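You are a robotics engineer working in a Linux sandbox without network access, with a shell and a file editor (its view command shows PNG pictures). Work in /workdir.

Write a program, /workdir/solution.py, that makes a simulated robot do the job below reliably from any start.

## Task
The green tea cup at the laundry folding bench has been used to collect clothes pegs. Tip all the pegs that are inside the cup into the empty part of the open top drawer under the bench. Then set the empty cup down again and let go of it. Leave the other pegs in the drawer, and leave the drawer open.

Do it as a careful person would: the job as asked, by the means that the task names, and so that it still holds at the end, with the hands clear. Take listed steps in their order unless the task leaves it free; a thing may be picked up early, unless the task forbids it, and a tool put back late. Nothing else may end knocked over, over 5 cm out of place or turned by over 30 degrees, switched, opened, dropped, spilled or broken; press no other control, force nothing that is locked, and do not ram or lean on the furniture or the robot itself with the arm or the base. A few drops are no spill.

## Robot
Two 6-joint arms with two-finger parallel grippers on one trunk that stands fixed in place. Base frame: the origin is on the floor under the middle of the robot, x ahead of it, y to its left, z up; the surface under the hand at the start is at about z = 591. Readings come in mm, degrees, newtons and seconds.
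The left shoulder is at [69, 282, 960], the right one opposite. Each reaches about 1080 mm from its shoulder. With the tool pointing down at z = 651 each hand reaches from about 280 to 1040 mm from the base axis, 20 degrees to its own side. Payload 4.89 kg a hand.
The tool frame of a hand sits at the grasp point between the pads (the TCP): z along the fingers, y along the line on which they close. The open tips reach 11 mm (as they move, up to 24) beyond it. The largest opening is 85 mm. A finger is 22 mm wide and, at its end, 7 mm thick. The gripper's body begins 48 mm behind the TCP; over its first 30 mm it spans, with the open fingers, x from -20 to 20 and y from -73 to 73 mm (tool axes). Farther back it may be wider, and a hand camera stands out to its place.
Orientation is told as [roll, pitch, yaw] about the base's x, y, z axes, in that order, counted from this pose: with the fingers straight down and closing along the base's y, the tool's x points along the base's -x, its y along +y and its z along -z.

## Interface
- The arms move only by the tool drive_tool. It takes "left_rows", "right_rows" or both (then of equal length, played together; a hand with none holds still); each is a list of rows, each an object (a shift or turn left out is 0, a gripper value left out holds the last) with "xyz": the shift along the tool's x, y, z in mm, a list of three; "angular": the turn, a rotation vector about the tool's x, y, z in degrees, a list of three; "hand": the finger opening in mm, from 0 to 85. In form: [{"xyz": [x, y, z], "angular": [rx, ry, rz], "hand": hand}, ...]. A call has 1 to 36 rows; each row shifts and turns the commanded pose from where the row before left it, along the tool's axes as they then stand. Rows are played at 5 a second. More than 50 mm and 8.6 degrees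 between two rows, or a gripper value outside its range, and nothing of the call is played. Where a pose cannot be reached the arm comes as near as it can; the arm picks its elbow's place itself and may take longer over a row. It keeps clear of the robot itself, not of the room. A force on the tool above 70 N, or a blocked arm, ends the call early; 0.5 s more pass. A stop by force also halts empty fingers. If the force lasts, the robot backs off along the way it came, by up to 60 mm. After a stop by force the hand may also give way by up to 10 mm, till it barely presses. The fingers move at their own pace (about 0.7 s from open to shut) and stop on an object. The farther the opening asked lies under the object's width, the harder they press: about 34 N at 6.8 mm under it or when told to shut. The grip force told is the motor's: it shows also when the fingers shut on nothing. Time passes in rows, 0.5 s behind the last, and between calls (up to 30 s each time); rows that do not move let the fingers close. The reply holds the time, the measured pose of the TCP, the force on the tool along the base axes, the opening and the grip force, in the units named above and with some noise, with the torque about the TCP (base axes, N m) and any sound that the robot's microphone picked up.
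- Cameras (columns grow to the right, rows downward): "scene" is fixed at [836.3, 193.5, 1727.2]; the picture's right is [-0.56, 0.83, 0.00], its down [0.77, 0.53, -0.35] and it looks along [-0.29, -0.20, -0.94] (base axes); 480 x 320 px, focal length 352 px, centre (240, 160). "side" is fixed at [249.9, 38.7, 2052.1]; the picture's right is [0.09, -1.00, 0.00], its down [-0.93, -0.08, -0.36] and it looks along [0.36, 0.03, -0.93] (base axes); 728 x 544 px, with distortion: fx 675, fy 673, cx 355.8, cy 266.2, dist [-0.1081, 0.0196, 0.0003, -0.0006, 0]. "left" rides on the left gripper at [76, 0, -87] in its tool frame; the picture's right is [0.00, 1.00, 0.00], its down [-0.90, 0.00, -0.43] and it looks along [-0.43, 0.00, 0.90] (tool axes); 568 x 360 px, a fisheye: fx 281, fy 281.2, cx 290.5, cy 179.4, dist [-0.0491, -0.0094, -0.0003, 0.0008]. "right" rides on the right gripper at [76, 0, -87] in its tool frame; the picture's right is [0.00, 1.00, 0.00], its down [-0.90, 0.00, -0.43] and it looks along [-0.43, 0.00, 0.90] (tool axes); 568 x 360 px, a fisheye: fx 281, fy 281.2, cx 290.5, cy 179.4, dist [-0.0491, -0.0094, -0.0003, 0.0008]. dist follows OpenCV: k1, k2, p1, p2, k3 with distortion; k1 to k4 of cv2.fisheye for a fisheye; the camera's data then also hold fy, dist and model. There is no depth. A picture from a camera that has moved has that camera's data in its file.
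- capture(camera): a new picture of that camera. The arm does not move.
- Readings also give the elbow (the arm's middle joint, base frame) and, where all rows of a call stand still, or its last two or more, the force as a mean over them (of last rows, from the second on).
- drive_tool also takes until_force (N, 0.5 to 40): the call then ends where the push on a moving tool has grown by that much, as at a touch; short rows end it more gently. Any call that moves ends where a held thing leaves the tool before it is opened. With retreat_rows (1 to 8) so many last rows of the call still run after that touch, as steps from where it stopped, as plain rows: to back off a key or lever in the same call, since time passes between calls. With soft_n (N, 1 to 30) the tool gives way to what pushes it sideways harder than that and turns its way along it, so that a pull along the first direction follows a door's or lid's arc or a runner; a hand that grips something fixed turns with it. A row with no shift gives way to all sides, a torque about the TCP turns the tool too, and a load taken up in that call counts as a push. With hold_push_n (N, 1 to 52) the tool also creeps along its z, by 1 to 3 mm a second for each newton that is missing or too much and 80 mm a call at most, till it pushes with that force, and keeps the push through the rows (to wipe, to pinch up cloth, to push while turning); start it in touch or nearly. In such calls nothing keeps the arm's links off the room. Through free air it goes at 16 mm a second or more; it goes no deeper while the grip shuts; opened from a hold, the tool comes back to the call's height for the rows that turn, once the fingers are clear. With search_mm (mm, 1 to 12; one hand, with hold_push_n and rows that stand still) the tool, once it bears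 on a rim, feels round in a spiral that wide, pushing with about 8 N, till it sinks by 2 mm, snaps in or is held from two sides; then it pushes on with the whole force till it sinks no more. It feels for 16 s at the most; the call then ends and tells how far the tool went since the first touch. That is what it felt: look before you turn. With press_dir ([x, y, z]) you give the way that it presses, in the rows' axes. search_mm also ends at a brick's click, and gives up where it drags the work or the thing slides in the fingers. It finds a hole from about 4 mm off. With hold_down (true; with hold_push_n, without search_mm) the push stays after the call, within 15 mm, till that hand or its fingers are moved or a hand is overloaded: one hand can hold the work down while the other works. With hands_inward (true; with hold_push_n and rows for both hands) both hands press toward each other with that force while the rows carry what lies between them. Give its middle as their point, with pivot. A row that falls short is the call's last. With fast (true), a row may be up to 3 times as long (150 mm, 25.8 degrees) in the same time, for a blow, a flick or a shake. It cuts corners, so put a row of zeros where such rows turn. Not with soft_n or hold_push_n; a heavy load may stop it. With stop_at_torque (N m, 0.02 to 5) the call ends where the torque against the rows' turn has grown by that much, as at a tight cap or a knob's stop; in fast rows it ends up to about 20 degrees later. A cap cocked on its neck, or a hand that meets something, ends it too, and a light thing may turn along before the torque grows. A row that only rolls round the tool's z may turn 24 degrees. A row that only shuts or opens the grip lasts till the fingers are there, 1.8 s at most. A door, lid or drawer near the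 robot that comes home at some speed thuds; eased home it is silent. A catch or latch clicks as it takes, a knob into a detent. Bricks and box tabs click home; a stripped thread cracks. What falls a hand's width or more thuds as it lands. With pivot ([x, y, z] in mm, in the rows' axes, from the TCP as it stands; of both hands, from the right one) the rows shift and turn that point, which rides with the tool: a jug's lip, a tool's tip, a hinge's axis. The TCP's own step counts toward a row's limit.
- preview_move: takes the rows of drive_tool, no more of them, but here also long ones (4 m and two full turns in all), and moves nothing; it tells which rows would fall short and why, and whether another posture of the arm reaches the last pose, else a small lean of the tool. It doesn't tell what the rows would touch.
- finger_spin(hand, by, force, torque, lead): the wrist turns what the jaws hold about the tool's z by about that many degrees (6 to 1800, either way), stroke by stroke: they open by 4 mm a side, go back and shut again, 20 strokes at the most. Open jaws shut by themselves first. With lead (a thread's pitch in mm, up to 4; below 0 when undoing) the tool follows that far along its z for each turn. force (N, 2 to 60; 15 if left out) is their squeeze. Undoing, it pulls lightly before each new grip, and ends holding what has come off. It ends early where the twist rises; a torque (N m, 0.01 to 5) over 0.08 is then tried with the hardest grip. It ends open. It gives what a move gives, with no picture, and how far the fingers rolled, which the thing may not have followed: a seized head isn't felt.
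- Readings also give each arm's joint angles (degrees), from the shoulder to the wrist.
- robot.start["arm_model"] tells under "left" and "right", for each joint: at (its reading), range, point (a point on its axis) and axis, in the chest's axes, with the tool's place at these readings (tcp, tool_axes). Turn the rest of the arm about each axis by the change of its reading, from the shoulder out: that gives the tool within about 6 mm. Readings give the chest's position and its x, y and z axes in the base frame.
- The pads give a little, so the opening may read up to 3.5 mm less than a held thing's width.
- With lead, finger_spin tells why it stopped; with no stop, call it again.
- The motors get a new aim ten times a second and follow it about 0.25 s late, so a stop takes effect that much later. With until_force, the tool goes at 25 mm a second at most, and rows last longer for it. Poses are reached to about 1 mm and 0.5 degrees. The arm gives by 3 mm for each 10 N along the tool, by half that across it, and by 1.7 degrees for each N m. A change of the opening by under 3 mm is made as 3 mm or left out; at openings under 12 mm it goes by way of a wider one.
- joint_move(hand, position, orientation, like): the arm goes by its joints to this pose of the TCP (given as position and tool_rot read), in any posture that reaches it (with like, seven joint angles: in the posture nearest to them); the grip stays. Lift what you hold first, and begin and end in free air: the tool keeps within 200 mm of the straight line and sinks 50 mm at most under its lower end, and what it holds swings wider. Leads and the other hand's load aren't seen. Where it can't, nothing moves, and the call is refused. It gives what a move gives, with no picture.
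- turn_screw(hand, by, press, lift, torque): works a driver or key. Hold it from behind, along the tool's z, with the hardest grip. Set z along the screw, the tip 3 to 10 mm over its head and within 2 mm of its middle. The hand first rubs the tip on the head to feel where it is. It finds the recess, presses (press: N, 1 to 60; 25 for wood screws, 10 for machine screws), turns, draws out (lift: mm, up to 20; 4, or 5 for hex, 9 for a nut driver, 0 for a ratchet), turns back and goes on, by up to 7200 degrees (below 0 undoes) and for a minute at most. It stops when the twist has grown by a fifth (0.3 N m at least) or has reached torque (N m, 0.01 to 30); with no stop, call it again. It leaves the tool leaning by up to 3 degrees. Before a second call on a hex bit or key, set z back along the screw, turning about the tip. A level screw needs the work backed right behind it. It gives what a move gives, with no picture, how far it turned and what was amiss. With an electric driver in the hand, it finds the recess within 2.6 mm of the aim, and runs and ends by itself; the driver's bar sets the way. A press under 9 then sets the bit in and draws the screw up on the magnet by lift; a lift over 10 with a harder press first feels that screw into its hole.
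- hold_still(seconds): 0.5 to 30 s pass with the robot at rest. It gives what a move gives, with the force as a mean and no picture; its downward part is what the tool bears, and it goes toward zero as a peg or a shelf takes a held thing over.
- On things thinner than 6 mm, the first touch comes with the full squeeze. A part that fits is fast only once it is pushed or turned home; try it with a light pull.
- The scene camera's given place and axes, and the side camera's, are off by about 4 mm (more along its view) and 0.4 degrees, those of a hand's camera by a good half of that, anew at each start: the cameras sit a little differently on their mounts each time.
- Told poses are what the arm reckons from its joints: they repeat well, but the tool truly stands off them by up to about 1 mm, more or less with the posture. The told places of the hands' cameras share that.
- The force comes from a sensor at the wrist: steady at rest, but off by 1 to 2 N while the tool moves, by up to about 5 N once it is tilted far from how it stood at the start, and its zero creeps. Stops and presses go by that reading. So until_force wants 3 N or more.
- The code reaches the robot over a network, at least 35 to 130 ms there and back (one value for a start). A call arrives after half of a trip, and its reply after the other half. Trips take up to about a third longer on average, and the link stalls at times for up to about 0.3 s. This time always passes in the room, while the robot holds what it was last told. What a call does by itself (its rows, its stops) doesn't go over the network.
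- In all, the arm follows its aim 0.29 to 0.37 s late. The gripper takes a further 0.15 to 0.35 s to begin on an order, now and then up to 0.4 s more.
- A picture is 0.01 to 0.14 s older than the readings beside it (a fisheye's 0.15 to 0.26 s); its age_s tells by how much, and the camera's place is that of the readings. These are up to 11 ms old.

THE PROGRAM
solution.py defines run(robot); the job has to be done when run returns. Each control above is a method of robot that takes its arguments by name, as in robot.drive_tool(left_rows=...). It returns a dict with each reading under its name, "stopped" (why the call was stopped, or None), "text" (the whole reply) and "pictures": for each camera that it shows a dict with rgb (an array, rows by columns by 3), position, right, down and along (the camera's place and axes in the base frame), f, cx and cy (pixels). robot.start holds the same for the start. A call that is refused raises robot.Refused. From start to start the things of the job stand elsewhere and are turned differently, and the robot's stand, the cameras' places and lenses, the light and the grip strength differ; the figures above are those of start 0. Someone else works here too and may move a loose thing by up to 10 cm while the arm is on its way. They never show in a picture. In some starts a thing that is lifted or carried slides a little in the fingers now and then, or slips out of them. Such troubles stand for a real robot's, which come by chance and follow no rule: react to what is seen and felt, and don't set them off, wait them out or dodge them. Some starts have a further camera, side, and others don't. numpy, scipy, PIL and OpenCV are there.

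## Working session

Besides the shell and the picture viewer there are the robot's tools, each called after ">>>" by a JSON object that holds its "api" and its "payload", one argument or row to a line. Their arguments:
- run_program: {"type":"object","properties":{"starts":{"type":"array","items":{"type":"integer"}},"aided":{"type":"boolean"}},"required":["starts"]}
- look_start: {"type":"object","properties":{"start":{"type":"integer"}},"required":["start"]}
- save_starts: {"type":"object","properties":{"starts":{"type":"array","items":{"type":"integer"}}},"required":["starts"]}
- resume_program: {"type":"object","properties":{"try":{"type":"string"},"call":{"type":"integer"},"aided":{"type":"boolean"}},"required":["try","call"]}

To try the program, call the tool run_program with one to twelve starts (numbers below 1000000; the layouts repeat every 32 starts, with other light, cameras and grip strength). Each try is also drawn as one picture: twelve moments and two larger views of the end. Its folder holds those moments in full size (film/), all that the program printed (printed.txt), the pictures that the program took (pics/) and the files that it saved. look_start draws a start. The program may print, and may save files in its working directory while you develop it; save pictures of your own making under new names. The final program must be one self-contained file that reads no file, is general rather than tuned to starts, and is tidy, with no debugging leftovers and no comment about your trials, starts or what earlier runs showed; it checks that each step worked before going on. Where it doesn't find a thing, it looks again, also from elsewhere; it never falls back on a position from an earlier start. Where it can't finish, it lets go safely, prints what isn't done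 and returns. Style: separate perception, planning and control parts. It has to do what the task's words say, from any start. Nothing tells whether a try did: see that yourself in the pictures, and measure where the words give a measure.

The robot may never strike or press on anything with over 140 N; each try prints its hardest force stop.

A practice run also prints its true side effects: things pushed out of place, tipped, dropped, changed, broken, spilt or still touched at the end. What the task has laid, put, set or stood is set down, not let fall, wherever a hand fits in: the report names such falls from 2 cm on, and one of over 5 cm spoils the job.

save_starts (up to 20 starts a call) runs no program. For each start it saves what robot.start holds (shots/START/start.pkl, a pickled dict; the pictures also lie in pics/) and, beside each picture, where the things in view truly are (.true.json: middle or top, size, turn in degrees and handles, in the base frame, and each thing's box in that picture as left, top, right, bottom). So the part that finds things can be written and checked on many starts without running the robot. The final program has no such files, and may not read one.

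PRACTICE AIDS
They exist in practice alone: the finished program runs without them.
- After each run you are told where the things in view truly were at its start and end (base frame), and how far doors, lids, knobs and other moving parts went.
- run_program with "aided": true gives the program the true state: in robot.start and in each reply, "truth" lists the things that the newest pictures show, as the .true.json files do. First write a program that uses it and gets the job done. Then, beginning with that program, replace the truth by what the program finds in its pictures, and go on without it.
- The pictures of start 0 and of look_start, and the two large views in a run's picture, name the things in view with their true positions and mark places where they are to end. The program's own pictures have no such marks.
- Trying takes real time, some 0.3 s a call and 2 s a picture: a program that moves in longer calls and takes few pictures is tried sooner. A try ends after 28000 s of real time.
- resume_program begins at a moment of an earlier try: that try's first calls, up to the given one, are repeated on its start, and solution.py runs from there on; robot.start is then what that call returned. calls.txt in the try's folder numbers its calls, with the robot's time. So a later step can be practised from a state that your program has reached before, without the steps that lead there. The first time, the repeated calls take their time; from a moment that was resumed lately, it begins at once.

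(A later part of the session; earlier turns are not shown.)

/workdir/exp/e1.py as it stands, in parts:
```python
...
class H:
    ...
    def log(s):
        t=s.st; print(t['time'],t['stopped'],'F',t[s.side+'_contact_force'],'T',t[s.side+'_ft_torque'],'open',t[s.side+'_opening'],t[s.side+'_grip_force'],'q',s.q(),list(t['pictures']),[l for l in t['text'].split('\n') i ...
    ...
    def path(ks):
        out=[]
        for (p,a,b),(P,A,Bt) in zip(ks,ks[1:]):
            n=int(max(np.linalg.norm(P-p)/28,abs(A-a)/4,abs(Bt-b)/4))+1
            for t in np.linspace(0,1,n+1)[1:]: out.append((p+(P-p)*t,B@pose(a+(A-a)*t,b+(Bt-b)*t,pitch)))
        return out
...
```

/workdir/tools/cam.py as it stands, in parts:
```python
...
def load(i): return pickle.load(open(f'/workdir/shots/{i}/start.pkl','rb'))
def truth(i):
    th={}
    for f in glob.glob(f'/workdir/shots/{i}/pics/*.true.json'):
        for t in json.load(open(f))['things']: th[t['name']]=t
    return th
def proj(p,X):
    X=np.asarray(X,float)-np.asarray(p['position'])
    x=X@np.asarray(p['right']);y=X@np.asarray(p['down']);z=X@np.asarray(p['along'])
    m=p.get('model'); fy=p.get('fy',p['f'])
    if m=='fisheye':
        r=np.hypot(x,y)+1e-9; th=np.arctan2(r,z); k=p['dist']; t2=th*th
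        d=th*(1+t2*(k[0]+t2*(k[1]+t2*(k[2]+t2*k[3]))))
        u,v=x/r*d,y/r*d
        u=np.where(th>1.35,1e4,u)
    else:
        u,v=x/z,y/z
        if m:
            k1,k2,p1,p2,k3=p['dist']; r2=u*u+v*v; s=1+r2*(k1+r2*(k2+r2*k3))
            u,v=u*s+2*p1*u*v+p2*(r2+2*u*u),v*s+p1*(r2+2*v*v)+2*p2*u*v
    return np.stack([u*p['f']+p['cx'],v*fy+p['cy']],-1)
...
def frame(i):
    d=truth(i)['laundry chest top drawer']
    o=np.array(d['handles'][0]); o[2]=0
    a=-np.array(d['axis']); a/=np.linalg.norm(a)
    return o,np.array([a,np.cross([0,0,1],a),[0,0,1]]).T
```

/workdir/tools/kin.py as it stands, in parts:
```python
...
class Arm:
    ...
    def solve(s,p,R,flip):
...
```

View /workdir/v/a.png

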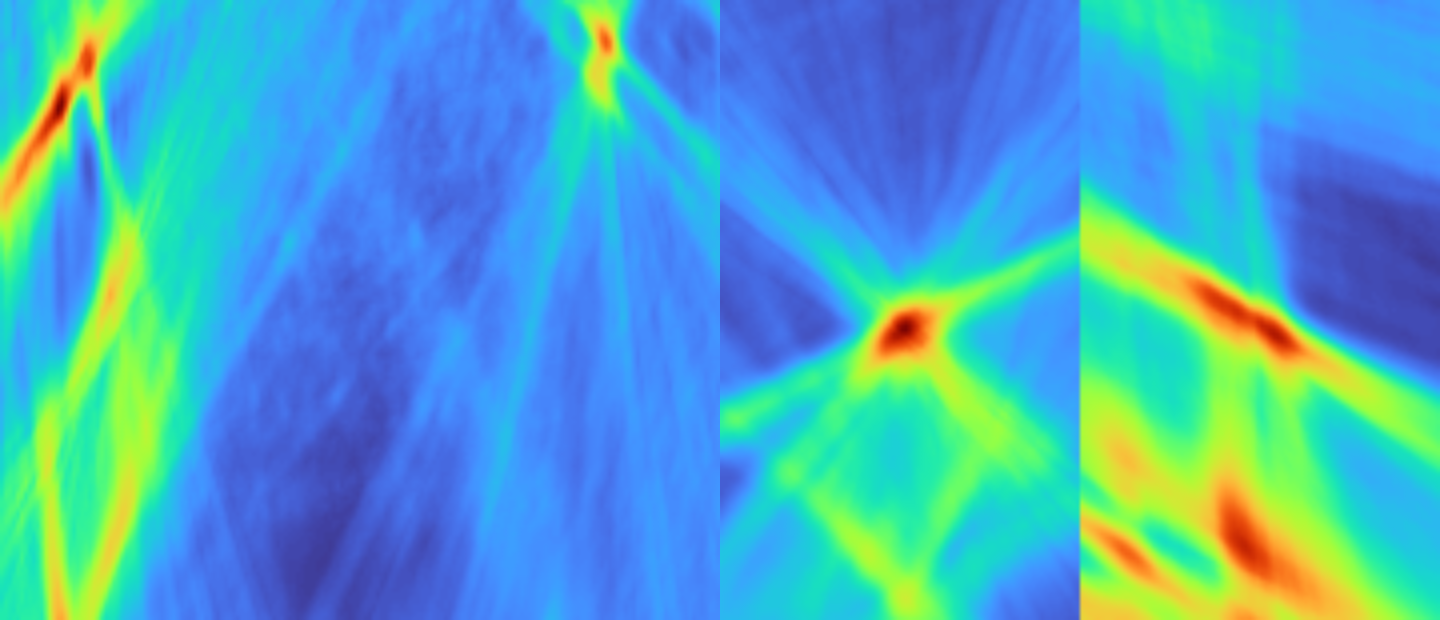

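```bash
cd /workdir; mkdir -p src; cat > src/a_head.py <<'E'
"""Tip the clothes pegs out of the green cup into the empty part of the open drawer.

The parts are: geometry, perception (drawer, cup, pegs), planning (arm model,
clearances, route), control (rows for the arm) and the job that ties them together.
Lengths are in mm and angles in degrees, in the base frame unless told otherwise.
"""
import itertools
from dataclasses import dataclass, replace

import cv2
import numpy as np
from scipy import ndimage
from scipy.optimize import least_squares
from scipy.spatial.transform import Rotation

# The chest of drawers; heights are above the room's floor.
BENCH_TOP, BENCH_UNDERSIDE, BENCH_DEPTH = 850.0, 820.0, 600.0
FRONT_TOP, FRONT_THICKNESS, FRONT_HALF_WIDTH = 817.0, 18.0, 318.0
WALL_TOP, WALL_THICKNESS, BOX_HALF_WIDTH = 706.0, 12.0, 298.0
DRAWER_FLOOR, DRAWER_UNDERSIDE = 591.0, 570.0

# The cup's outside as (height above its foot, radius), and its mouth.
CUP_PROFILE = np.array([[0.0, 23.0], [5.0, 27.0], [16.0, 30.0], [45.0, 33.0], [76.5, 35.0], [78.0, 34.0]])
CUP_HEIGHT, CUP_RADIUS, MOUTH_RADIUS = 78.0, 35.0, 31.0

UP = np.array([0.0, 0.0, 1.0])
TOOL_DOWN = np.diag([-1.0, 1.0, -1.0])


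# ---------------------------------------------------------------- geometry

def norm(v):
    return np.linalg.norm(v, axis=-1)


def unit(v):
    return v / np.maximum(norm(v), 1e-9)[..., None]


def dot(a, b):
    return (a * b).sum(-1)


def wrap(angle):
    return (angle + 180.0) % 360.0 - 180.0


def angle_about(axis, a, b):
    """The signed angle from a to b as seen along the axis."""
    return np.degrees(np.arctan2(dot(np.cross(a, b), axis), dot(a, b) - dot(a, axis) * dot(b, axis)))


def turn(vector):
    """The matrix of a rotation vector."""
    return Rotation.from_rotvec(vector, degrees=True).as_matrix()


def turn_between(a, b):
    """The rotation vector, in a's axes, that takes the axes a to the axes b."""
    return Rotation.from_matrix(a.T @ b).as_rotvec(degrees=True)


def circle(count):
    angles = np.linspace(0.0, 2.0 * np.pi, count, endpoint=False)
    return np.stack([np.cos(angles), np.sin(angles)], -1)


def across(axis):
    """Two unit vectors square to the axis and to each other."""
    first = unit(np.cross(axis, np.eye(3)[np.argmin(np.abs(axis))]))
    return np.array([first, np.cross(axis, first)])


@dataclass
class Drawer:
    """The open drawer. Its frame sits on the room's floor under the middle of the
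    front's outer face, with x toward the bench and y to the left."""
    x: float
    y: float
    yaw: float
    gap: float  # from the front's outer face to the bench's edge

    @property
    def axes(self):
        return turn(self.yaw * UP)

    def to_base(self, points):
        return np.asarray(points) @ self.axes.T + [self.x, self.y, 0.0]

    def from_base(self, points):
        return (np.asarray(points) - [self.x, self.y, 0.0]) @ self.axes


@dataclass
class Cup:
    foot: np.ndarray  # the middle of its underside
    axis: np.ndarray  # from the foot toward the mouth

    def at(self, height):
        return self.foot + height * self.axis

    def rings(self, profile, count=48):
        spokes = circle(count) @ across(self.axis)
        return np.concatenate([self.at(height) + radius * spokes for height, radius in profile])

    @property
    def lean(self):
        return np.degrees(np.arccos(np.clip(self.axis[2], -1.0, 1.0)))


E
cat > src/b_perc.py <<'E'
# ---------------------------------------------------------------- perception

class View:
    """One picture with its camera's geometry."""

    def __init__(self, picture):
        self.rgb = cv2.GaussianBlur(np.asarray(picture["rgb"], np.float32), (0, 0), 0.7)
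        self.eye = np.array(picture["position"], float)
        self.axes = np.array([picture["right"], picture["down"], picture["along"]], float)
        self.focal = np.array([picture["f"], picture.get("fy", picture["f"])], float)
        self.centre = np.array([picture["cx"], picture["cy"]], float) - 0.5
        self.fisheye = picture.get("model") == "fisheye"
        self.dist = np.zeros(5) if picture.get("dist") is None else np.array(picture["dist"], float)

    def project(self, points):
        """The pixels of the points, and which of them lie in the picture."""
        x, y, z = np.moveaxis((points - self.eye) @ self.axes.T, -1, 0)
        side = np.hypot(x, y) + 1e-9
        angle = np.arctan2(side, z)
        if self.fisheye:
            scale = angle * np.polyval([*self.dist[3::-1], 1.0], angle ** 2) / side
            u, v = x * scale, y * scale
        else:
            k1, k2, p1, p2, k3 = self.dist
            x, y = x / np.maximum(z, 1.0), y / np.maximum(z, 1.0)
            r2 = x * x + y * y
            scale = np.polyval([k3, k2, k1, 1.0], r2)
            u = x * scale + 2 * p1 * x * y + p2 * (r2 + 2 * x * x)
            v = y * scale + 2 * p2 * x * y + p1 * (r2 + 2 * y * y)
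        pixels = np.stack([u, v], -1) * self.focal + self.centre
        inside = (pixels >= 1).all(-1) & (pixels <= np.array(self.rgb.shape[1::-1]) - 2).all(-1)
        return pixels, inside & (angle < 1.03)

    def ray(self, pixel):
        matrix = np.array([[self.focal[0], 0, self.centre[0]], [0, self.focal[1], self.centre[1]], [0, 0, 1]])
        undistort = cv2.fisheye.undistortPoints if self.fisheye else cv2.undistortPoints
        x, y = undistort(np.array([[pixel]], float), matrix, self.dist).ravel()
        return unit(np.array([x, y, 1.0]) @ self.axes)

    def colours(self, points):
        """The colours at a two-dimensional array of points, and which of them are seen."""
        pixels, seen = self.project(points)
        pixels = np.clip(pixels, -1, 1e4).astype(np.float32)
        return cv2.remap(self.rgb, pixels, None, cv2.INTER_LINEAR, borderMode=cv2.BORDER_REPLICATE), seen


def greenness(rgb):
    return (rgb[..., 1] - np.maximum(rgb[..., 0], rgb[..., 2])) / (rgb[..., 1] + 20.0)


def paleness(rgb):
    """High for white and grey, low for wood."""
    return 0.5 * np.log((rgb[..., 2] + 20.0) / (rgb[..., 0] + 20.0))


def trace_outline(view, points, outward, quality, reach):
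    """Looks across an expected outline, reach pixels each way, for the edge at which
    the quality drops. Gives the rays to the edge and how clear it is there (0 to 1)."""
    steps = np.arange(-reach - 3.0, reach + 3.1, 0.5)
    sight = unit(points - view.eye)
    rays = sight[:, None] + outward[:, None] * steps[:, None] / view.focal[0]
    rgb, seen = view.colours(view.eye + 100.0 * rays)
    level = quality(rgb)
    drop = np.clip((level[:, :-12] - level[:, 12:]) / 0.12, 0.0, 1.0)
    contrast = norm(rgb[:, 4:-8] - rgb[:, 8:-4]) / (rgb[:, 6:-6].mean(-1).mean(-1, keepdims=True) + 20.0)
    strength = ndimage.gaussian_filter1d(drop * contrast * seen[:, :-12] * seen[:, 12:], 1.0, axis=1)
    best = strength.argmax(1)
    rows = np.arange(len(points))
    return unit(rays[rows, best + 6]), np.clip(strength[rows, best] / 0.2, 0.0, 1.0)


def fit_outline(views, outline, guess, leeway, quality, reaches):
    """Moves a model till its outline lies on the edges in the pictures.

    outline(values, eye) gives points of the outline, their outward directions and which
    of them the eye can see. Gives the values and, for each view, the share of the
    outline that was found."""
    values = guess = np.array(guess, float)
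    for reach in reaches:
        traces = []
        for view in views:
            points, outward, usable = outline(values, view.eye)
            rays, weight = trace_outline(view, points, outward, quality, reach)
            traces.append((view, outward, rays, weight * usable, max(usable.sum(), 1)))

        def misses(trial):
            return [dot(unit(outline(trial, view.eye)[0] - view.eye) - rays, outward) * view.focal[0]
                    for view, outward, rays, _, _ in traces]

        def residuals(trial):
            weighted = [miss * trace[3] for miss, trace in zip(misses(trial), traces)]
            return np.concatenate(weighted + [(trial - guess) / leeway])

        values = least_squares(residuals, values, loss="cauchy", f_scale=max(1.0, reach / 4.0), max_nfev=12).x
    found = [((np.abs(miss) < 2.5) & (trace[3] > 0.4)).sum() / trace[4] for miss, trace in zip(misses(values), traces)]
    return values, np.array(found)


def drawer_outline(values, eye):
    """Where the pale drawer borders on the wood of the floor and of the bench."""
    drawer = Drawer(*values)
    x, y, _ = local = drawer.from_base(eye)
    half, wide = BOX_HALF_WIDTH, FRONT_HALF_WIDTH
    bench_z = BENCH_TOP if x > drawer.gap else BENCH_UNDERSIDE
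    edges = [([0, -wide, FRONT_TOP], [0, wide, FRONT_TOP], [-1, 0, 1], x > 0),
             ([drawer.gap, -half, bench_z], [drawer.gap, half, bench_z], [1, 0, 0], True)]
    for side in (-1, 1):
        edges.append(([30, side * half, WALL_TOP], [220, side * half, WALL_TOP], [0, side, 1], side * y < half))
        edges.append(([0, side * wide, WALL_TOP + 20], [0, side * wide, FRONT_TOP], [0, side, 0], side * y < wide))
    points, outward, usable = [], [], []
    for first, last, away, outlined in edges:
        line = np.linspace(first, last, 30 if first[2] == last[2] else 10)
        normal = unit(np.cross(line[-1] - line[0], line - local))
        over_bench = line + (local - line) * ((BENCH_TOP - line[:, 2]) / (local[2] - line[:, 2]))[:, None]
        points.append(line)
        outward.append(normal * np.sign(normal @ away)[:, None])
        usable.append(outlined & ((over_bench[:, 0] < drawer.gap - 10) | (first[0] == drawer.gap)))
    return drawer.to_base(np.concatenate(points)), np.concatenate(outward) @ drawer.axes.T, np.concatenate(usable)


def fit_drawer(views, guess):
    """The drawer as its edges in the views have it, and how well they were found."""
    values, found = fit_outline(views, drawer_outline, [guess.x, guess.y, guess.yaw, guess.gap],
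                                [20.0, 20.0, 3.0, 20.0], paleness, (8, 5, 3))
    return Drawer(*values), found


def edge_field(views, grid, height):
    """The edges of all views, laid on a level plane: their direction at twice its
    angle (two layers) and the way in which the colour turns from pale to wood (two more)."""
    points = np.dstack([grid, np.full(grid.shape[:2], height)])
    field = np.zeros(grid.shape[:2] + (4,), np.float32)
    for view in views:
        rgb, seen = view.colours(points)
        rgb = cv2.GaussianBlur(rgb, (0, 0), 0.8)
        gx, gy = np.gradient(np.log(rgb + 20.0), axis=(0, 1))
        power = (dot(gx, gx) + dot(gy, gy))[..., None]
        direction = np.dstack([dot(gx, gx) - dot(gy, gy), 2 * dot(gx, gy)]) / (power + 0.015)
        slope = np.dstack(np.gradient(-paleness(rgb)))
        slope /= norm(slope)[..., None] + 0.03
        field += np.dstack([direction, slope]) * ndimage.binary_erosion(seen, iterations=2)[..., None]
    return cv2.GaussianBlur(field, (0, 0), 0.8)


def search_drawer(views):
    """The most drawer-like place within the arms' reach, from a vote of edges."""
    cell, half = 7.0, 150
    middle = np.array([400.0, 0.0])
    ticks = np.arange(-half, half + 1.0)
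    cells = np.dstack(np.meshgrid(ticks, ticks, indexing="ij"))
    fields = [edge_field(views, middle + cell * cells, height) for height in (FRONT_TOP, BENCH_TOP - 8, WALL_TOP)]

    def shifted(image, x, y):
        return np.roll(image, (-round(x / cell), -round(y / cell)), (0, 1))

    best = (-np.inf, None)
    for yaw in np.arange(-120.0, 121.0, 1.5):
        axes = turn(yaw * UP)[:2, :2]
        where = (cells @ axes.T + half)[..., ::-1].astype(np.float32)
        front, bench, walls = [cv2.remap(field, where, None, cv2.INTER_LINEAR) for field in fields]
        twice = turn(2 * yaw * UP)[:2, 0]
        long, short = (round(2 * BOX_HALF_WIDTH / cell), 1), (1, round(180 / cell))
        score = cv2.blur(front[..., :2] @ twice - front[..., 2:] @ axes[:, 0], long)
        for side in (-1, 1):
            wall = cv2.blur(side * walls[..., 2:] @ axes[:, 1] - walls[..., :2] @ twice, short)
            score += 0.5 * shifted(wall, 120, side * BOX_HALF_WIDTH)
        edge = cv2.blur(bench[..., :2] @ twice + bench[..., 2:] @ axes[:, 0], long)
        gaps = np.arange(28, 58) * cell
        scores = np.array([score + shifted(edge, gap, 0) for gap in gaps])
        k, i, j = np.unravel_index(scores.argmax(), scores.shape)
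        if scores[k, i, j] > best[0]:
            best = (scores[k, i, j], Drawer(*(middle + cell * axes @ cells[i, j]), yaw, gaps[k]))
    return best[1]


def cup_outline(cup, eye):
    """The points of the cup that stand out farthest to each side as the eye sees it."""
    points = cup.rings(CUP_PROFILE, 96)
    sight = unit(cup.at(0.75 * CUP_HEIGHT) - eye)
    flat = (points - eye) / ((points - eye) @ sight)[:, None]
    ways = circle(60) @ across(sight)
    points = points[(flat @ ways.T).argmax(0)]
    rays = unit(points - eye)
    return points, unit(np.cross(np.cross(ways, sight), -rays)), np.ones(len(points), bool)


def fit_cup(views, guess, reaches, shift=40.0, lean=1e-3):
    """The cup as its outline in the views has it, and how well that was found.
    shift and lean tell how far it may be from the guess."""
    sideways = across(guess.axis)

    def placed(values):
        axis = unit(guess.axis + np.radians(values[3:]) @ sideways)
        return Cup(guess.at(CUP_HEIGHT) + values[:3] - CUP_HEIGHT * axis, axis)

    values, found = fit_outline(views, lambda trial, eye: cup_outline(placed(trial), eye), np.zeros(5),
                                np.array([shift] * 3 + [lean] * 2), greenness, reaches)
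    return placed(values), found


def green_spots(view, height):
    """The points at that height under the green patches that are about as large as the cup."""
    mask = ndimage.binary_opening(greenness(view.rgb) > 0.1).astype(np.uint8)
    mask = cv2.morphologyEx(mask, cv2.MORPH_CLOSE, np.ones((5, 5), np.uint8))
    for contour in cv2.findContours(mask, cv2.RETR_EXTERNAL, cv2.CHAIN_APPROX_SIMPLE)[0]:
        pixel, radius = cv2.minEnclosingCircle(contour)
        ray = view.ray(pixel)
        if ray[2] < -0.1:
            distance = (height - view.eye[2]) / ray[2]
            if 0.6 < radius * distance / view.focal[0] / CUP_RADIUS < 2.0:
                yield view.eye + distance * ray


def search_cup(views, drawer):
    """The cup that stands upright on the bench, or None."""
    best = (0.55, None)
    for view in views:
        for spot in green_spots(view, BENCH_TOP + 60.0):
            if not 0.0 < drawer.from_base(spot)[0] - drawer.gap < BENCH_DEPTH:
                continue
            wide = 20.0 * view.focal[0] / norm(spot - view.eye)
            cup, _ = fit_cup([view], Cup(spot - 45.0 * UP, UP), (max(6, round(wide)), 6), shift=5.0)
            cup, found = fit_cup(views, cup, (6, 4, 3), shift=15.0)
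            if found.sum() > best[0] and -15.0 < cup.foot[2] - BENCH_TOP < 50.0:
                best = (found.sum(), cup)
    return best[1]


E
cat > tools/t8.py <<'E'
import sys,time; sys.path.insert(0,'tools')
from cam import load,truth,frame
exec(open('src/a_head.py').read()+open('src/b_perc.py').read())
np.set_printoptions(precision=2,suppress=True,linewidth=200)
for i in map(int,sys.argv[2:]):
    s=load(i); o,B=frame(i)
    V=[View(p) for c,p in s['pictures'].items() if c in sys.argv[1]]
    t=time.time(); d0=search_drawer(V); t1=time.time(); d,f=fit_drawer(V,d0); t2=time.time()
    err=lambda d:np.r_[(B.T@(np.array([d.x,d.y,0])-o))[:2]-[28,0],d.yaw-np.degrees(np.arctan2(B[1,0],B[0,0])),d.gap-274].round(1)
    c=search_cup(V,d); t3=time.time()
    print(i,err(d0),err(d),f,'cup',None if c is None else ((c.at(39)-truth(i)['tea cup']['centre']).round(1),fit_cup(V,c,(3,))[1]),np.diff([t,t1,t2,t3]))
E
export OMP_NUM_THREADS=1; (python3 tools/t8.py scene,left,right $(seq 0 19) > v/1.txt &  python3 tools/t8.py scene,left,right $(seq 20 39) > v/2.txt; wait); cat v/1.txt v/2.txt
```

```text
0 [ 0.9  7.8  0.  -8. ] [ 0.4  5.5 -0.2  1.8] [0.86 0.65 0.36] cup (array([ 5.4,  0.2, -6.5]), array([0.47, 0.9 , 0.  ])) [2.26 0.13 0.32]
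1 [-5.6  1.3  0.  -1. ] [-0.1 -3.1  0.3 -1.1] [0.81 0.55 0.55] cup (array([ 3.5, -2.6,  2.9]), array([0.63, 0.87, 0.12])) [2.45 0.11 0.59]
2 [ 0.9  1.3  0.  -8. ] [ 6.7 -0.3  0.  -6.1] [0.46 0.65 0.31] cup None [2.73 0.13 0.15]
3 [-6.1  7.8  0.  -8. ] [ 3.4  6.4 -0.5 -3.3] [0.41 0.62 0.48] cup (array([-24.2,  12.7, -36.9]), array([0.82, 0.2 , 0.22])) [2.17 0.13 0.48]
4 [-5.6  8.3  0.  -1. ] [ 0.   4.   0.7 -1.2] [0.34 0.44 0.55] cup None [2.37 0.13 0.54]
5 [ 0.9  0.8  0.  -1. ] [ 3.8  1.9  0.2 -1.1] [0.74 0.72 0.64] cup (array([-4.7,  6.7, -4.8]), array([0.88, 0.9 , 0.  ])) [2.23 0.12 0.34]
6 [ 13.  -5.   0. -15.] [ 7.2 -2.7  0.2 -2.7] [0.79 0.63 0.71] cup (array([ 7.1, -5.6, -7.6]), array([0.73, 0.8 , 1.  ])) [2.34 0.12 0.44]
7 [ 1.4  1.3  0.  -8. ] [ 5.  -2.  -0.1 -5.2] [0.85 0.77 0.31] cup (array([ 5.6,  2.9, -2.9]), array([0.73, 0.88, 0.1 ])) [2.52 0.13 0.4 ]
8 [ 7.9  0.8  0.  -8. ] [ 7.4 -0.8 -0.  -3.2] [0.76 0.61 0.56] cup (array([-0.1,  3.2, -0.5]), array([0.77, 0.83, 0.03])) [2.32 0.11 0.42]
9 [ 0.4  1.3  0.  -8. ] [ 2.9  1.3  0.  -1.9] [0.82 0.49 0.65] cup (array([-4.8, -2.6, -5.7]), array([0.88, 0.23, 0.43])) [2.34 0.12 0.45]
10 [ 6.   9.1 -1.5 -8. ] [ 6.6  5.5 -0.3 -6.9] [0.43 0.57 0.54] cup None [2.41 0.11 0.38]
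11 [ 0.9  0.8  0.  -8. ] [0.4 1.4 0.2 0.7] [0.75 0.74 0.59] cup (array([-0.4, -4.3, -3.5]), array([0.83, 0.27, 0.92])) [2.37 0.14 0.59]
12 [ 0.9  1.3  0.  -8. ] [ 3.3  0.2  0.  -1.5] [0.74 0.7  0.63] cup (array([ 6.7,  1.3, -2.9]), array([0.82, 0.93, 0.07])) [2.43 0.1  0.35]
13 [-6.1  1.3  0.  -1. ] [-4.5  3.5 -0.3  3.6] [0.79 0.61 0.61] cup (array([-11.2,  -4. ,   4.1]), array([0.75, 0.45, 0.73])) [2.32 0.15 0.59]
14 [ 0.9  1.3  0.  -8. ] [-0.3  2.8 -0.   0.7] [0.81 0.76 0.69] cup (array([-2.9, -1.6,  1.4]), array([0.75, 0.72, 0.93])) [2.39 0.1  0.63]
15 [ 0.9  1.3  0.  -8. ] [ 6.3  2.3 -0.1 -5.2] [0.58 0.45 0.5 ] cup None [2.29 0.12 0.38]
16 [  7.9   1.3   0.  -15. ] [ 4.8 -2.9 -0.5 -0.1] [0.81 0.7  0.48] cup (array([ 9.8, -1.1, -1.9]), array([0.97, 0.88, 0.27])) [2.28 0.16 0.55]
17 [-1.  2.  0. -1.] [-0.2  0.3  0.1  0.5] [0.64 0.55 0.64] cup (array([ 0.4, -3.7, -3.2]), array([0.68, 0.72, 1.  ])) [2.38 0.1  0.51]
18 [  7.9   0.8   0.  -15. ] [12.1  0.5  0.3 -7.1] [0.56 0.63 0.33] cup (array([-2.1,  0.6, -4.9]), array([0.73, 0.23, 0.23])) [2.42 0.12 0.33]
19 [ 0.4  1.3  0.  -8. ] [ 5.2  1.6 -0.2  1.1] [0.77 0.82 0.62] cup (array([-4.8, -1.8,  4.3]), array([0.92, 0.77, 0.28])) [2.2  0.11 0.39]
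20 [ 0.4  1.3  0.  -8. ] [ 5.6  1.7 -0.2 -2.5] [0.78 0.67 0.65] cup (array([ 1.5,  1.7, -3.7]), array([0.78, 0.58, 0.22])) [2.22 0.11 0.28]
21 [ 7.9  0.8  0.  -8. ] [ 6.7  5.5 -0.1 -0.2] [0.82 0.7  0.56] cup None [2.25 0.12 0.37]
22 [ 1.4  1.3  0.  -8. ] [0.8 2.5 0.5 2.6] [0.82 0.65 0.53] cup (array([-0.4,  5. ,  3.3]), array([0.75, 0.45, 0.85])) [2.35 0.11 0.55]
23 [ 1.4  1.3  0.  -8. ] [ 2.6  3.4  0.2 -1.7] [0.75 0.64 0.52] cup (array([ 3.5,  1.2, -1.7]), array([0.82, 0.3 , 0.1 ])) [2.08 0.12 0.32]
24 [ 7.4  1.3  0.  -8. ] [ 4.8 -1.3  0.4  0.5] [0.84 0.82 0.69] cup (array([ 1.6,  3.9, -3.3]), array([0.62, 0.92, 0.32])) [2.18 0.13 0.42]
25 [ 14.   2.   0. -15.] [ 19.4   2.1  -0.1 -18.1] [0.54 0.73 0.51] cup (array([ 4. , -1.2, -7.8]), array([0.65, 0.47, 0.57])) [2.08 0.11 0.46]
26 [ 1.4  1.3  0.  -1. ] [ 4.9  2.8  0.1 -2.1] [0.78 0.64 0.51] cup (array([-1.1, -2.1,  1.2]), array([0.55, 0.1 , 0.57])) [2.14 0.1  0.58]
27 [ 0.9  1.3  0.  -8. ] [ 3.   3.9 -0.4 -0.1] [0.77 0.74 0.55] cup (array([ 2.2, -1. , -1.2]), array([0.9 , 0.87, 0.22])) [2.14 0.12 0.36]
28 [ 6.6  0.1  0.  -8. ] [ 7.9  1.6 -0.1 -2.7] [0.81 0.79 0.46] cup None [2.29 0.16 0.18]
29 [ 0.4 -5.7  0.  -8. ] [ 3.4 -1.2 -0.  -1.2] [0.66 0.76 0.66] cup (array([ 4.8,  0.2, -4.8]), array([0.68, 0.75, 0.  ])) [2.19 0.11 0.33]
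30 [ 0.9  1.3  0.  -8. ] [ 3.9 -1.6 -0.1 -1.6] [0.88 0.74 0.44] cup (array([ 6.3,  0.8, -1.9]), array([0.68, 0.93, 0.  ])) [2.15 0.11 0.55]
31 [ 0.9  1.3  0.  -8. ] [ 1.7 -0.3  0.2 -0.1] [0.81 0.67 0.58] cup (array([ 1.8,  4.7, -4.9]), array([0.83, 0.93, 0.  ])) [2.32 0.1  0.4 ]
32 [ 7.9  0.8  0.  -8. ] [12.7  3.  -0.3 -5.8] [0.78 0.54 0.41] cup (array([ 3.9, -0.1, -4.7]), array([0.82, 0.05, 0.58])) [2.32 0.21 0.42]
33 [-5.6  1.3  0.  -1. ] [0.2 2.9 0.1 0.5] [0.76 0.75 0.51] cup (array([ -6.8,  15.9, -36.9]), array([0.9 , 0.2 , 0.15])) [2.25 0.12 0.62]
34 [ 0.9  1.3  0.  -8. ] [ 1.9  0.6 -0.  -0.8] [0.81 0.76 0.61] cup (array([-1.7, -1.5,  0.5]), array([0.58, 0.77, 0.3 ])) [2.13 0.11 0.53]
35 [ 0.9  0.8  0.  -8. ] [ 0.7 -3.4  0.5 -3.6] [0.46 0.39 0.31] cup (array([-3.9, -0.8, -0.5]), array([0.83, 0.87, 0.58])) [2.13 0.13 0.56]
36 [ 1.4  1.3  0.  -8. ] [ 2.2  2.1 -0.  -0.4] [0.49 0.48 0.56] cup (array([-6.2,  0.8,  4.2]), array([0.6 , 0.52, 0.53])) [2.   0.12 0.72]
37 [ 0.9  0.8  0.  -1. ] [1.2 2.7 0.2 3.7] [0.78 0.68 0.63] cup (array([ 1.2,  2.6, -5.7]), array([0.88, 0.9 , 0.03])) [2.18 0.11 0.49]
38 [ 6.  2.  0. -8.] [ 13.    0.8   0.4 -10.3] [0.68 0.53 0.61] cup (array([ 1.2, -0.6,  0.9]), array([0.47, 0.95, 0.98])) [2.32 0.13 0.51]
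39 [-5.6  1.3  0.  -1. ] [ 2.4  0.5 -0.4 -1.3] [0.63 0.67 0.34] cup (array([ 6.5, -1. , -7.6]), array([0.52, 0.97, 0.05])) [2.42 0.12 0.35]
```

```bash
cd /workdir; cat > tools/t9.py <<'E'
import sys,time; sys.path.insert(0,'tools')
from cam import load,truth,frame
exec(open('src/a_head.py').read()+open('src/b_perc.py').read())
rows=[]
for i in map(int,sys.argv[1:]):
    s=load(i); c=np.array(truth(i)['tea cup']['centre']); cup=Cup(c-39*UP,UP); row=[]
    for n in('scene','right','left'):
        v=View(s['pictures'][n]); uv,seen=v.project(c); k=4; r=30
        M=np.array([[k,0,-(uv[0]-r)*k],[0,k,-(uv[1]-r)*k]])
        im=cv2.warpAffine(s['pictures'][n]['rgb'][...,::-1],M,(2*r*k,2*r*k))
        g=cv2.warpAffine(np.clip(128+greenness(v.rgb)*400,0,255).astype(np.uint8),M,(2*r*k,2*r*k))
        g=np.dstack([g]*3)
        for p in v.project(cup_outline(cup,v.eye)[0])[0]: cv2.circle(g,tuple((M@[*p,1]).astype(int)),1,(0,0,255),-1)
        cv2.putText(im,f'{i} {n}',(5,20),0,.6,(0,0,255),2); row+=[im,g]
    rows.append(np.hstack(row))
cv2.imwrite('v/a.png',np.vstack(rows))
E
python3 tools/t9.py 2 4 10 15 21 28 3
```

```text
(no output)
```

View /workdir/v/a.png

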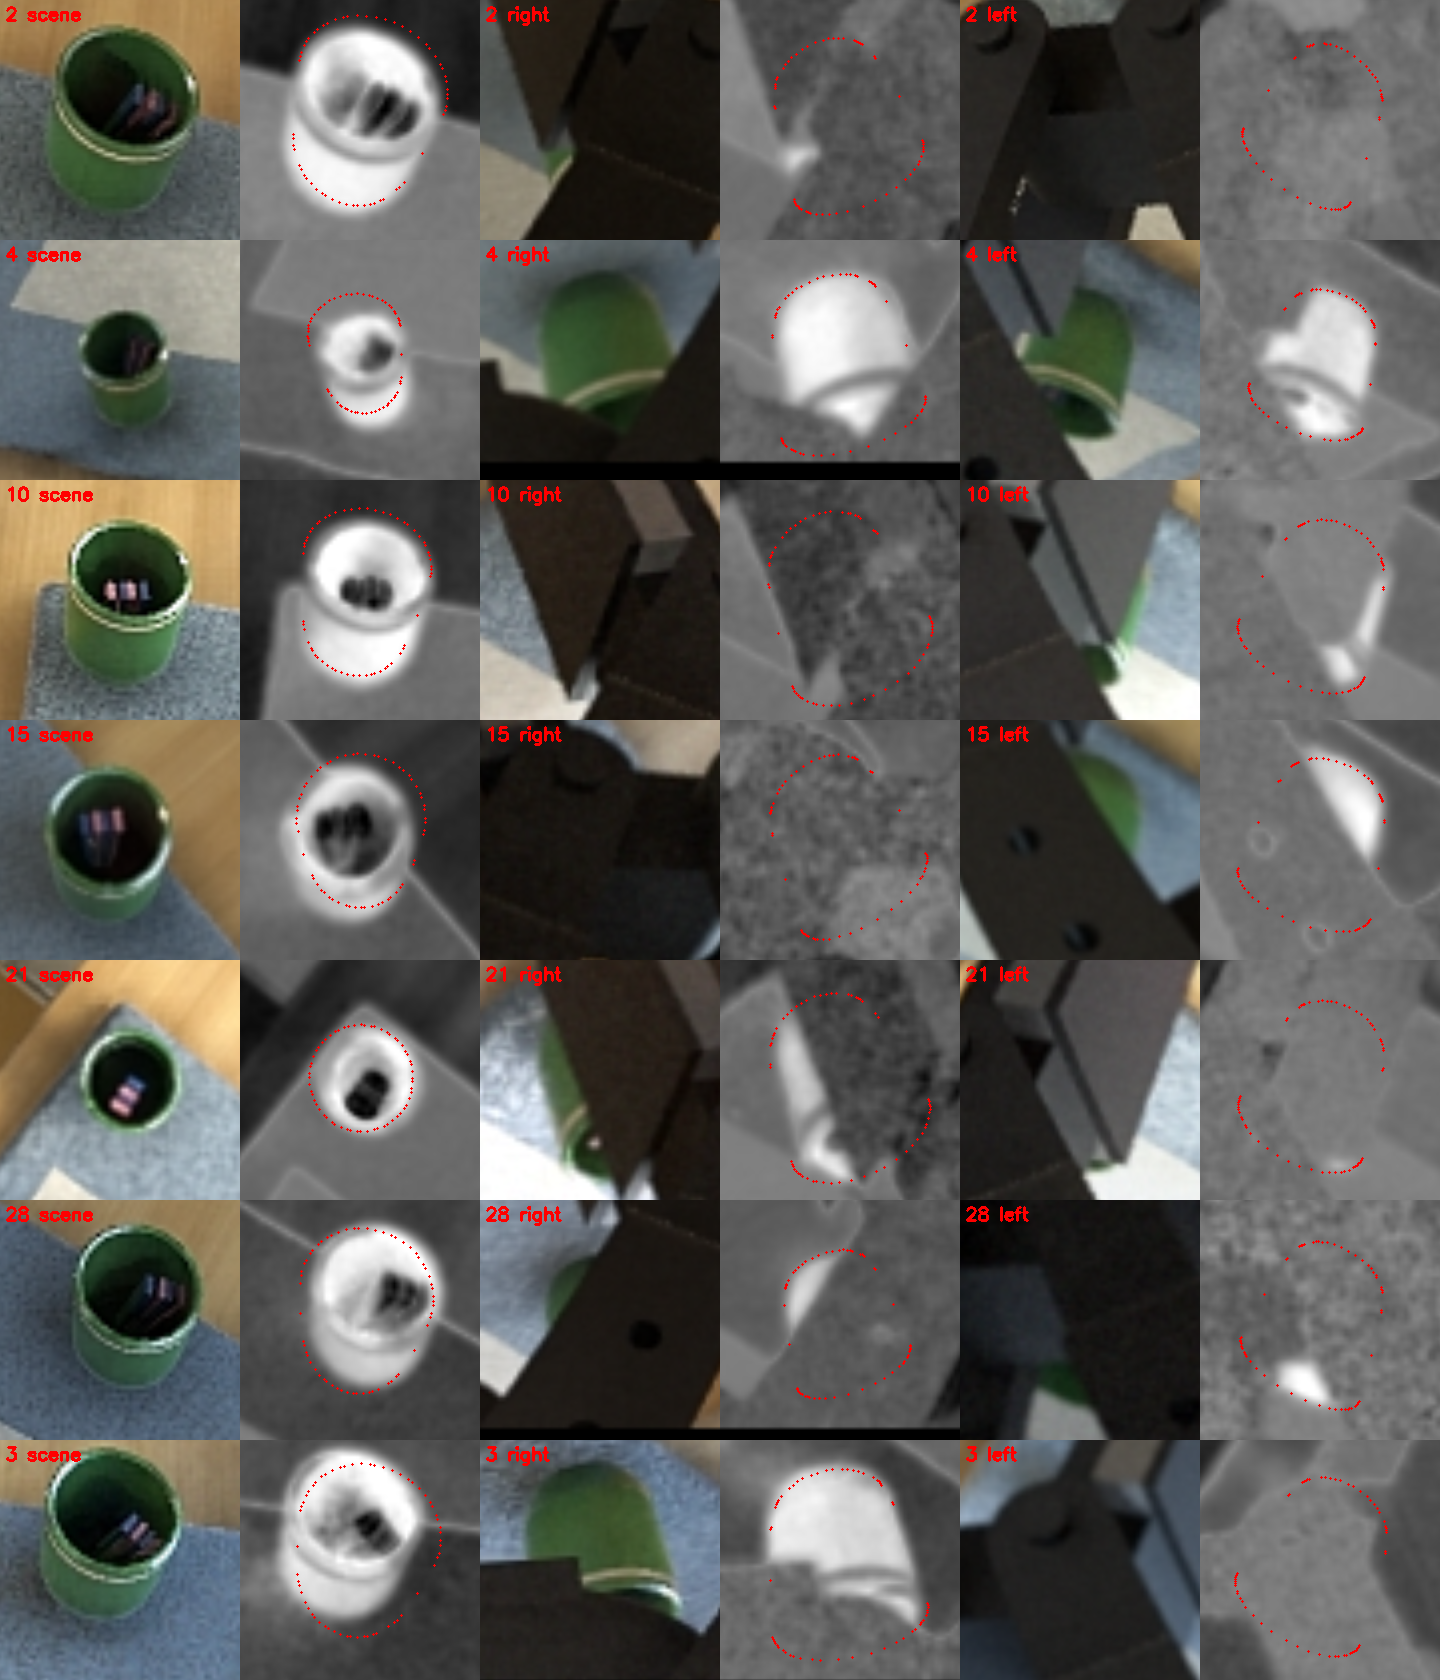

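```bash
cd /workdir; python3 - <<'E'
import re
s=open('src/b_perc.py').read()
a=s.index('def fit_outline'); b=s.index('def drawer_outline')
s=s[:a]+'''def fit_outline(views, outline, guess, leeway, quality, reaches):
    """Moves a model till its outline lies on the edges in the pictures.

    outline(values, eye) gives points of the outline, their outward directions and which
    of them the eye can see. Gives the values and, for each view, the share of the
    outline that was found."""
    guess, stiffness = np.array(guess, float), np.diag(1.0 / np.square(leeway))
    values = guess
    for reach in reaches:
        misses, slopes, weights, counts = [], [], [], []
        for view in views:
            points, outward, usable = outline(values, view.eye)
            rays, clarity = trace_outline(view, points, outward, quality, reach)
            trials = [points] + [outline(values + nudge, view.eye)[0] for nudge in 0.1 * np.eye(len(values))]
            miss = dot(unit(np.array(trials) - view.eye) - rays, outward) * view.focal[0]
            misses.append(miss[0])
            slopes.append((miss[1:] - miss[0]).T / 0.1)
            weights.append(clarity * usable)
            counts.append(max(usable.sum(), 1))
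        miss, slope, weight = np.concatenate(misses), np.concatenate(slopes), np.concatenate(weights)
        step = np.zeros(len(values))
        for spread in np.geomspace(reach, max(1.0, reach / 6.0), 8):
            pull = slope.T * weight / (1.0 + ((miss + slope @ step) / spread) ** 2) ** 2
            step = -np.linalg.solve(pull @ slope + stiffness, pull @ miss + stiffness @ (values - guess))
        values = values + step
    found = [((np.abs(miss + slope @ step) < 2.0) & (weight > 0.4)).sum() / count
             for miss, slope, weight, count in zip(misses, slopes, weights, counts)]
    return values, np.array(found)


'''+s[b:]
s=s.replace('''def fit_cup(views, guess, reaches, shift=40.0, lean=1e-3):
    """The cup as its outline in the views has it, and how well that was found.
    shift and lean tell how far it may be from the guess."""''','''def fit_cup(views, guess, reaches, rise=10.0, lean=1e-3):
    """The cup as its outline in the views has it, and how well that was found.
    rise and lean tell how freely its height and its axis may differ from the guess."""''')
s=s.replace("np.array([shift] * 3 + [lean] * 2)","[20.0, 20.0, rise, lean, lean]")
a=s.index('def search_cup')
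s=s[:a]+'''def search_cup(views, drawer):
    """The cup that stands upright on the bench, as the best of the views shows it, or None."""
    best = (0.0, None)
    for view in views:
        for spot in green_spots(view, BENCH_TOP + 60.0):
            if 0.0 < drawer.from_base(spot)[0] - drawer.gap < BENCH_DEPTH:
                size = CUP_RADIUS * view.focal[0] / norm(spot - view.eye)
                reaches = [max(3, round(size * share)) for share in (0.4, 0.25, 0.12, 0.06)]
                cup, (found,) = fit_cup([view], Cup(spot - 45.0 * UP, UP), reaches, rise=1.0)
                if found > 0.6 and found * found * size > best[0] and -15.0 < cup.foot[2] - BENCH_TOP < 50.0:
                    best = (found * found * size, cup)
    return best[1]


'''
open('src/b_perc.py','w').write(s)
s=open('src/a_head.py').read().replace('from scipy.optimize import least_squares\n','')
open('src/a_head.py','w').write(s)
E
export OMP_NUM_THREADS=1; (python3 tools/t8.py scene,left,right $(seq 0 19) > v/1.txt &  python3 tools/t8.py scene,left,right $(seq 20 39) > v/2.txt; wait); cat v/1.txt v/2.txt | sed 's/array//g' | cut -d']' -f2-5
cat > tools/t10.py <<'E'
import sys; sys.path.insert(0,'tools')
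from cam import *
out=[]
for i,c in((1,'side'),(9,'side'),(33,'side')):
    p=load(i)['pictures'][c]
    X,Y=np.meshgrid(np.arange(-300,400,1.5),np.arange(-700,700,1.5),indexing='ij')
    uv=proj(p,np.stack([X,Y,X*0+797],-1)).astype(np.float32)
    im=cv2.remap(p['rgb'][...,::-1],uv[...,0],uv[...,1],1)
    for x in range(-300,400,100): cv2.line(im,(0,int((x+300)/1.5)),(2000,int((x+300)/1.5)),(255,255,0),1); cv2.putText(im,str(x),(0,int((x+300)/1.5)),0,.4,(0,0,255))
    for y in range(-700,700,100): cv2.line(im,(int((y+700)/1.5),0),(int((y+700)/1.5),2000),(255,255,0),1); cv2.putText(im,str(y),(int((y+700)/1.5),10),0,.4,(0,0,255))
    out.append(im)
cv2.imwrite('v/a.png',np.vstack(out[:2]))
E
python3 tools/t10.py
```

```text
 [ 0.3  7.1 -0.3  2.3] [0.74 0.36 0.36] cup (([ 8. ,  0.1, -7.1]), ([0.35, 0.9 , 0.02
 [-0.1 -3.3  0.2 -2. ] [0.81 0.48 0.53] cup (([17.3,  2.1, -6.9]), ([0.25, 0.8 , 0.22
 [ 6.8 -0.9  0.  -6.2] [0.45 0.65 0.29] cup (([-0.9, -4.2, -7.1]), ([0.7 , 0.  , 0.13
 [ 3.6  6.4 -0.6 -3.3] [0.27 0.62 0.46] cup (([-16.2,   0.6,  -7.1]), ([0.77, 0.42, 0.13
 [ 0.4  3.2  0.6 -1. ] [0.33 0.41 0.48] cup (([-14.7,  -3.5,  -7.1]), ([0.68, 0.33, 0.52
 [ 4.5  1.5  0.1 -1.9] [0.74 0.51 0.63] cup (([-1.5,  8.2, -6.7]), ([0.82, 0.87, 0.  
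 [ 6.7 -2.5  0.1 -2.4] [0.24 0.57 0.67] cup (([ 8.9, -6.9, -7. ]), ([0.73, 0.8 , 0.93
 [ 5.1 -2.7 -0.1 -5.9] [0.84 0.55 0.31] cup (([12. ,  4.3, -7. ]), ([0.87, 0.87, 0.05
 [ 7.4 -1.2 -0.1 -2.7] [0.76 0.58 0.47] cup (([ 9.4,  3.1, -7. ]), ([0.45, 0.88, 0.02
 [ 2.6  1.6 -0.  -2.4] [0.62 0.49 0.42] cup (([-4.2, -2.4, -7.2]), ([0.77, 0.22, 0.43
 [ 6.8  5.8 -0.3 -7.2] [0.37 0.52 0.55] cup (([ 8.1,  0.5, -7.1]), ([0.67, 0.07, 0.38
 [0.4 1.9 0.1 0. ] [0.65 0.49 0.59] cup (([14.1,  7.8, -7.1]), ([0.52, 0.98, 0.43
 [ 2.9  0.   0.1 -1.4] [0.7  0.69 0.64] cup (([11.2,  4.3, -7. ]), ([0.82, 0.85, 0.03
 [-4.6  3.3 -0.1  4.5] [0.62 0.64 0.58] cup (([-14.4,  -2. ,  -7.2]), ([0.72, 0.28, 0.67
 [-0.5  2.7 -0.   0.8] [0.81 0.75 0.69] cup (([13.7, -6.2, -6.9]), ([0.35, 0.7 , 0.8 
 [ 6.8  2.5 -0.1 -6.2] [0.58 0.43 0.48] cup (([ 8.1, -2.1, -7.2]), ([0.82, 0.1 , 0.35
 [ 4.4 -3.5 -0.5  1.4] [0.7  0.68 0.39] cup (([17.3, -0.4, -6.9]), ([0.8 , 0.92, 0.28
 [-0.4  0.1  0.1  0.3] [0.64 0.46 0.58] cup (([ 5.1, -9.8, -6.9]), ([0.9 , 0.73, 1.  
 [12.7  0.4  0.3 -7.4] [0.48 0.62 0.32] cup (([-4.4, -1.6, -7.1]), ([0.65, 0.27, 0.23
 [ 5.3  1.7 -0.2  1.4] [0.63 0.78 0.61] cup (([10.9,  2.9, -7.2]), ([0.5 , 0.77, 0.08
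 [ 6.   1.5 -0.1 -2.8] [0.74 0.54 0.65] cup None [2.2  0.03 0.03]
 [ 6.   5.5 -0.2  0.6] [0.82 0.7  0.56] cup (([ 1.6,  0.6, -7.1]), ([0.9 , 0.38, 0.13
 [0.3 2.7 0.6 3.1] [0.79 0.58 0.53] cup (([16.2, -2.9, -6.8]), ([0.53, 0.23, 0.83
 [ 3.5  2.   0.2 -2.7] [0.58 0.51 0.46] cup (([ 1.8, -0.2, -7.1]), ([0.82, 0.3 , 0.1 
 [ 4.3 -2.2  0.5  0.7] [0.76 0.8  0.62] cup (([ 0.4, 14.5, -7.1]), ([0.85, 0.92, 0.23
 [ 19.2   2.2  -0.  -17.9] [0.44 0.72 0.49] cup (([11.1,  1.9, -7.2]), ([0.67, 0.52, 0.5 
 [ 4.6  3.3 -0.  -2.3] [0.64 0.55 0.5 ] cup None [2.33 0.03 0.04]
 [ 2.9  3.8 -0.3  1.2] [0.76 0.74 0.46] cup (([11.1,  3.1, -6.9]), ([0.75, 0.82, 0.25
 [ 7.4  2.5 -0.3 -1. ] [0.81 0.66 0.35] cup (([-4.8,  6.8, -7.2]), ([0.73, 0.25, 0.07
 [ 3.1 -1.2  0.  -1. ] [0.67 0.75 0.66] cup (([-1.6, -2.1, -7.1]), ([0.83, 0.73, 0.  
 [ 3.5 -1.6 -0.  -1.1] [0.86 0.74 0.43] cup (([13.8,  4.4, -7.1]), ([0.73, 0.9 , 0.  
 [ 1.5 -0.6  0.1  0.1] [0.81 0.55 0.58] cup (([ 5.3,  5.3, -7.1]), ([0.87, 0.85, 0.  
 [13.6  3.8 -0.4 -5.3] [0.7  0.49 0.27] cup (([ 5.5,  6.7, -7.3]), ([0.73, 0.17, 0.35
 [-0.1  2.7  0.1  0.7] [0.76 0.72 0.51] cup (([-6.5,  0.1, -7.2]), ([0.67, 0.48, 0.3 
 [ 1.7  0.3  0.1 -0.8] [0.75 0.76 0.52] cup (([ 8.9,  4.2, -6.9]), ([0.58, 0.82, 0.27
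 [ 0.5 -4.   0.4 -3.9] [0.43 0.3  0.3 ] cup (([ 4.7,  3.5, -7.1]), ([0.82, 0.82, 0.42
 [2.1 1.7 0.  0.1] [0.38 0.48 0.54] cup (([-7.2, -5.8, -7. ]), ([0.78, 0.4 , 0.2 
 [0.8 3.4 0.1 3.8] [0.76 0.6  0.63] cup (([-1.4,  3.5, -7.1]), ([0.77, 0.78, 0.03
 [ 15.5   0.8   0.6 -13.3] [0.55 0.51 0.61] cup (([10.4,  0.9, -7. ]), ([0.72, 0.7 , 0.78
 [ 1.9  0.3 -0.3 -0.4] [0.46 0.66 0.34] cup (([ 7.1, -0.6, -6.9]), ([0.63, 0.8 , 0.05
```

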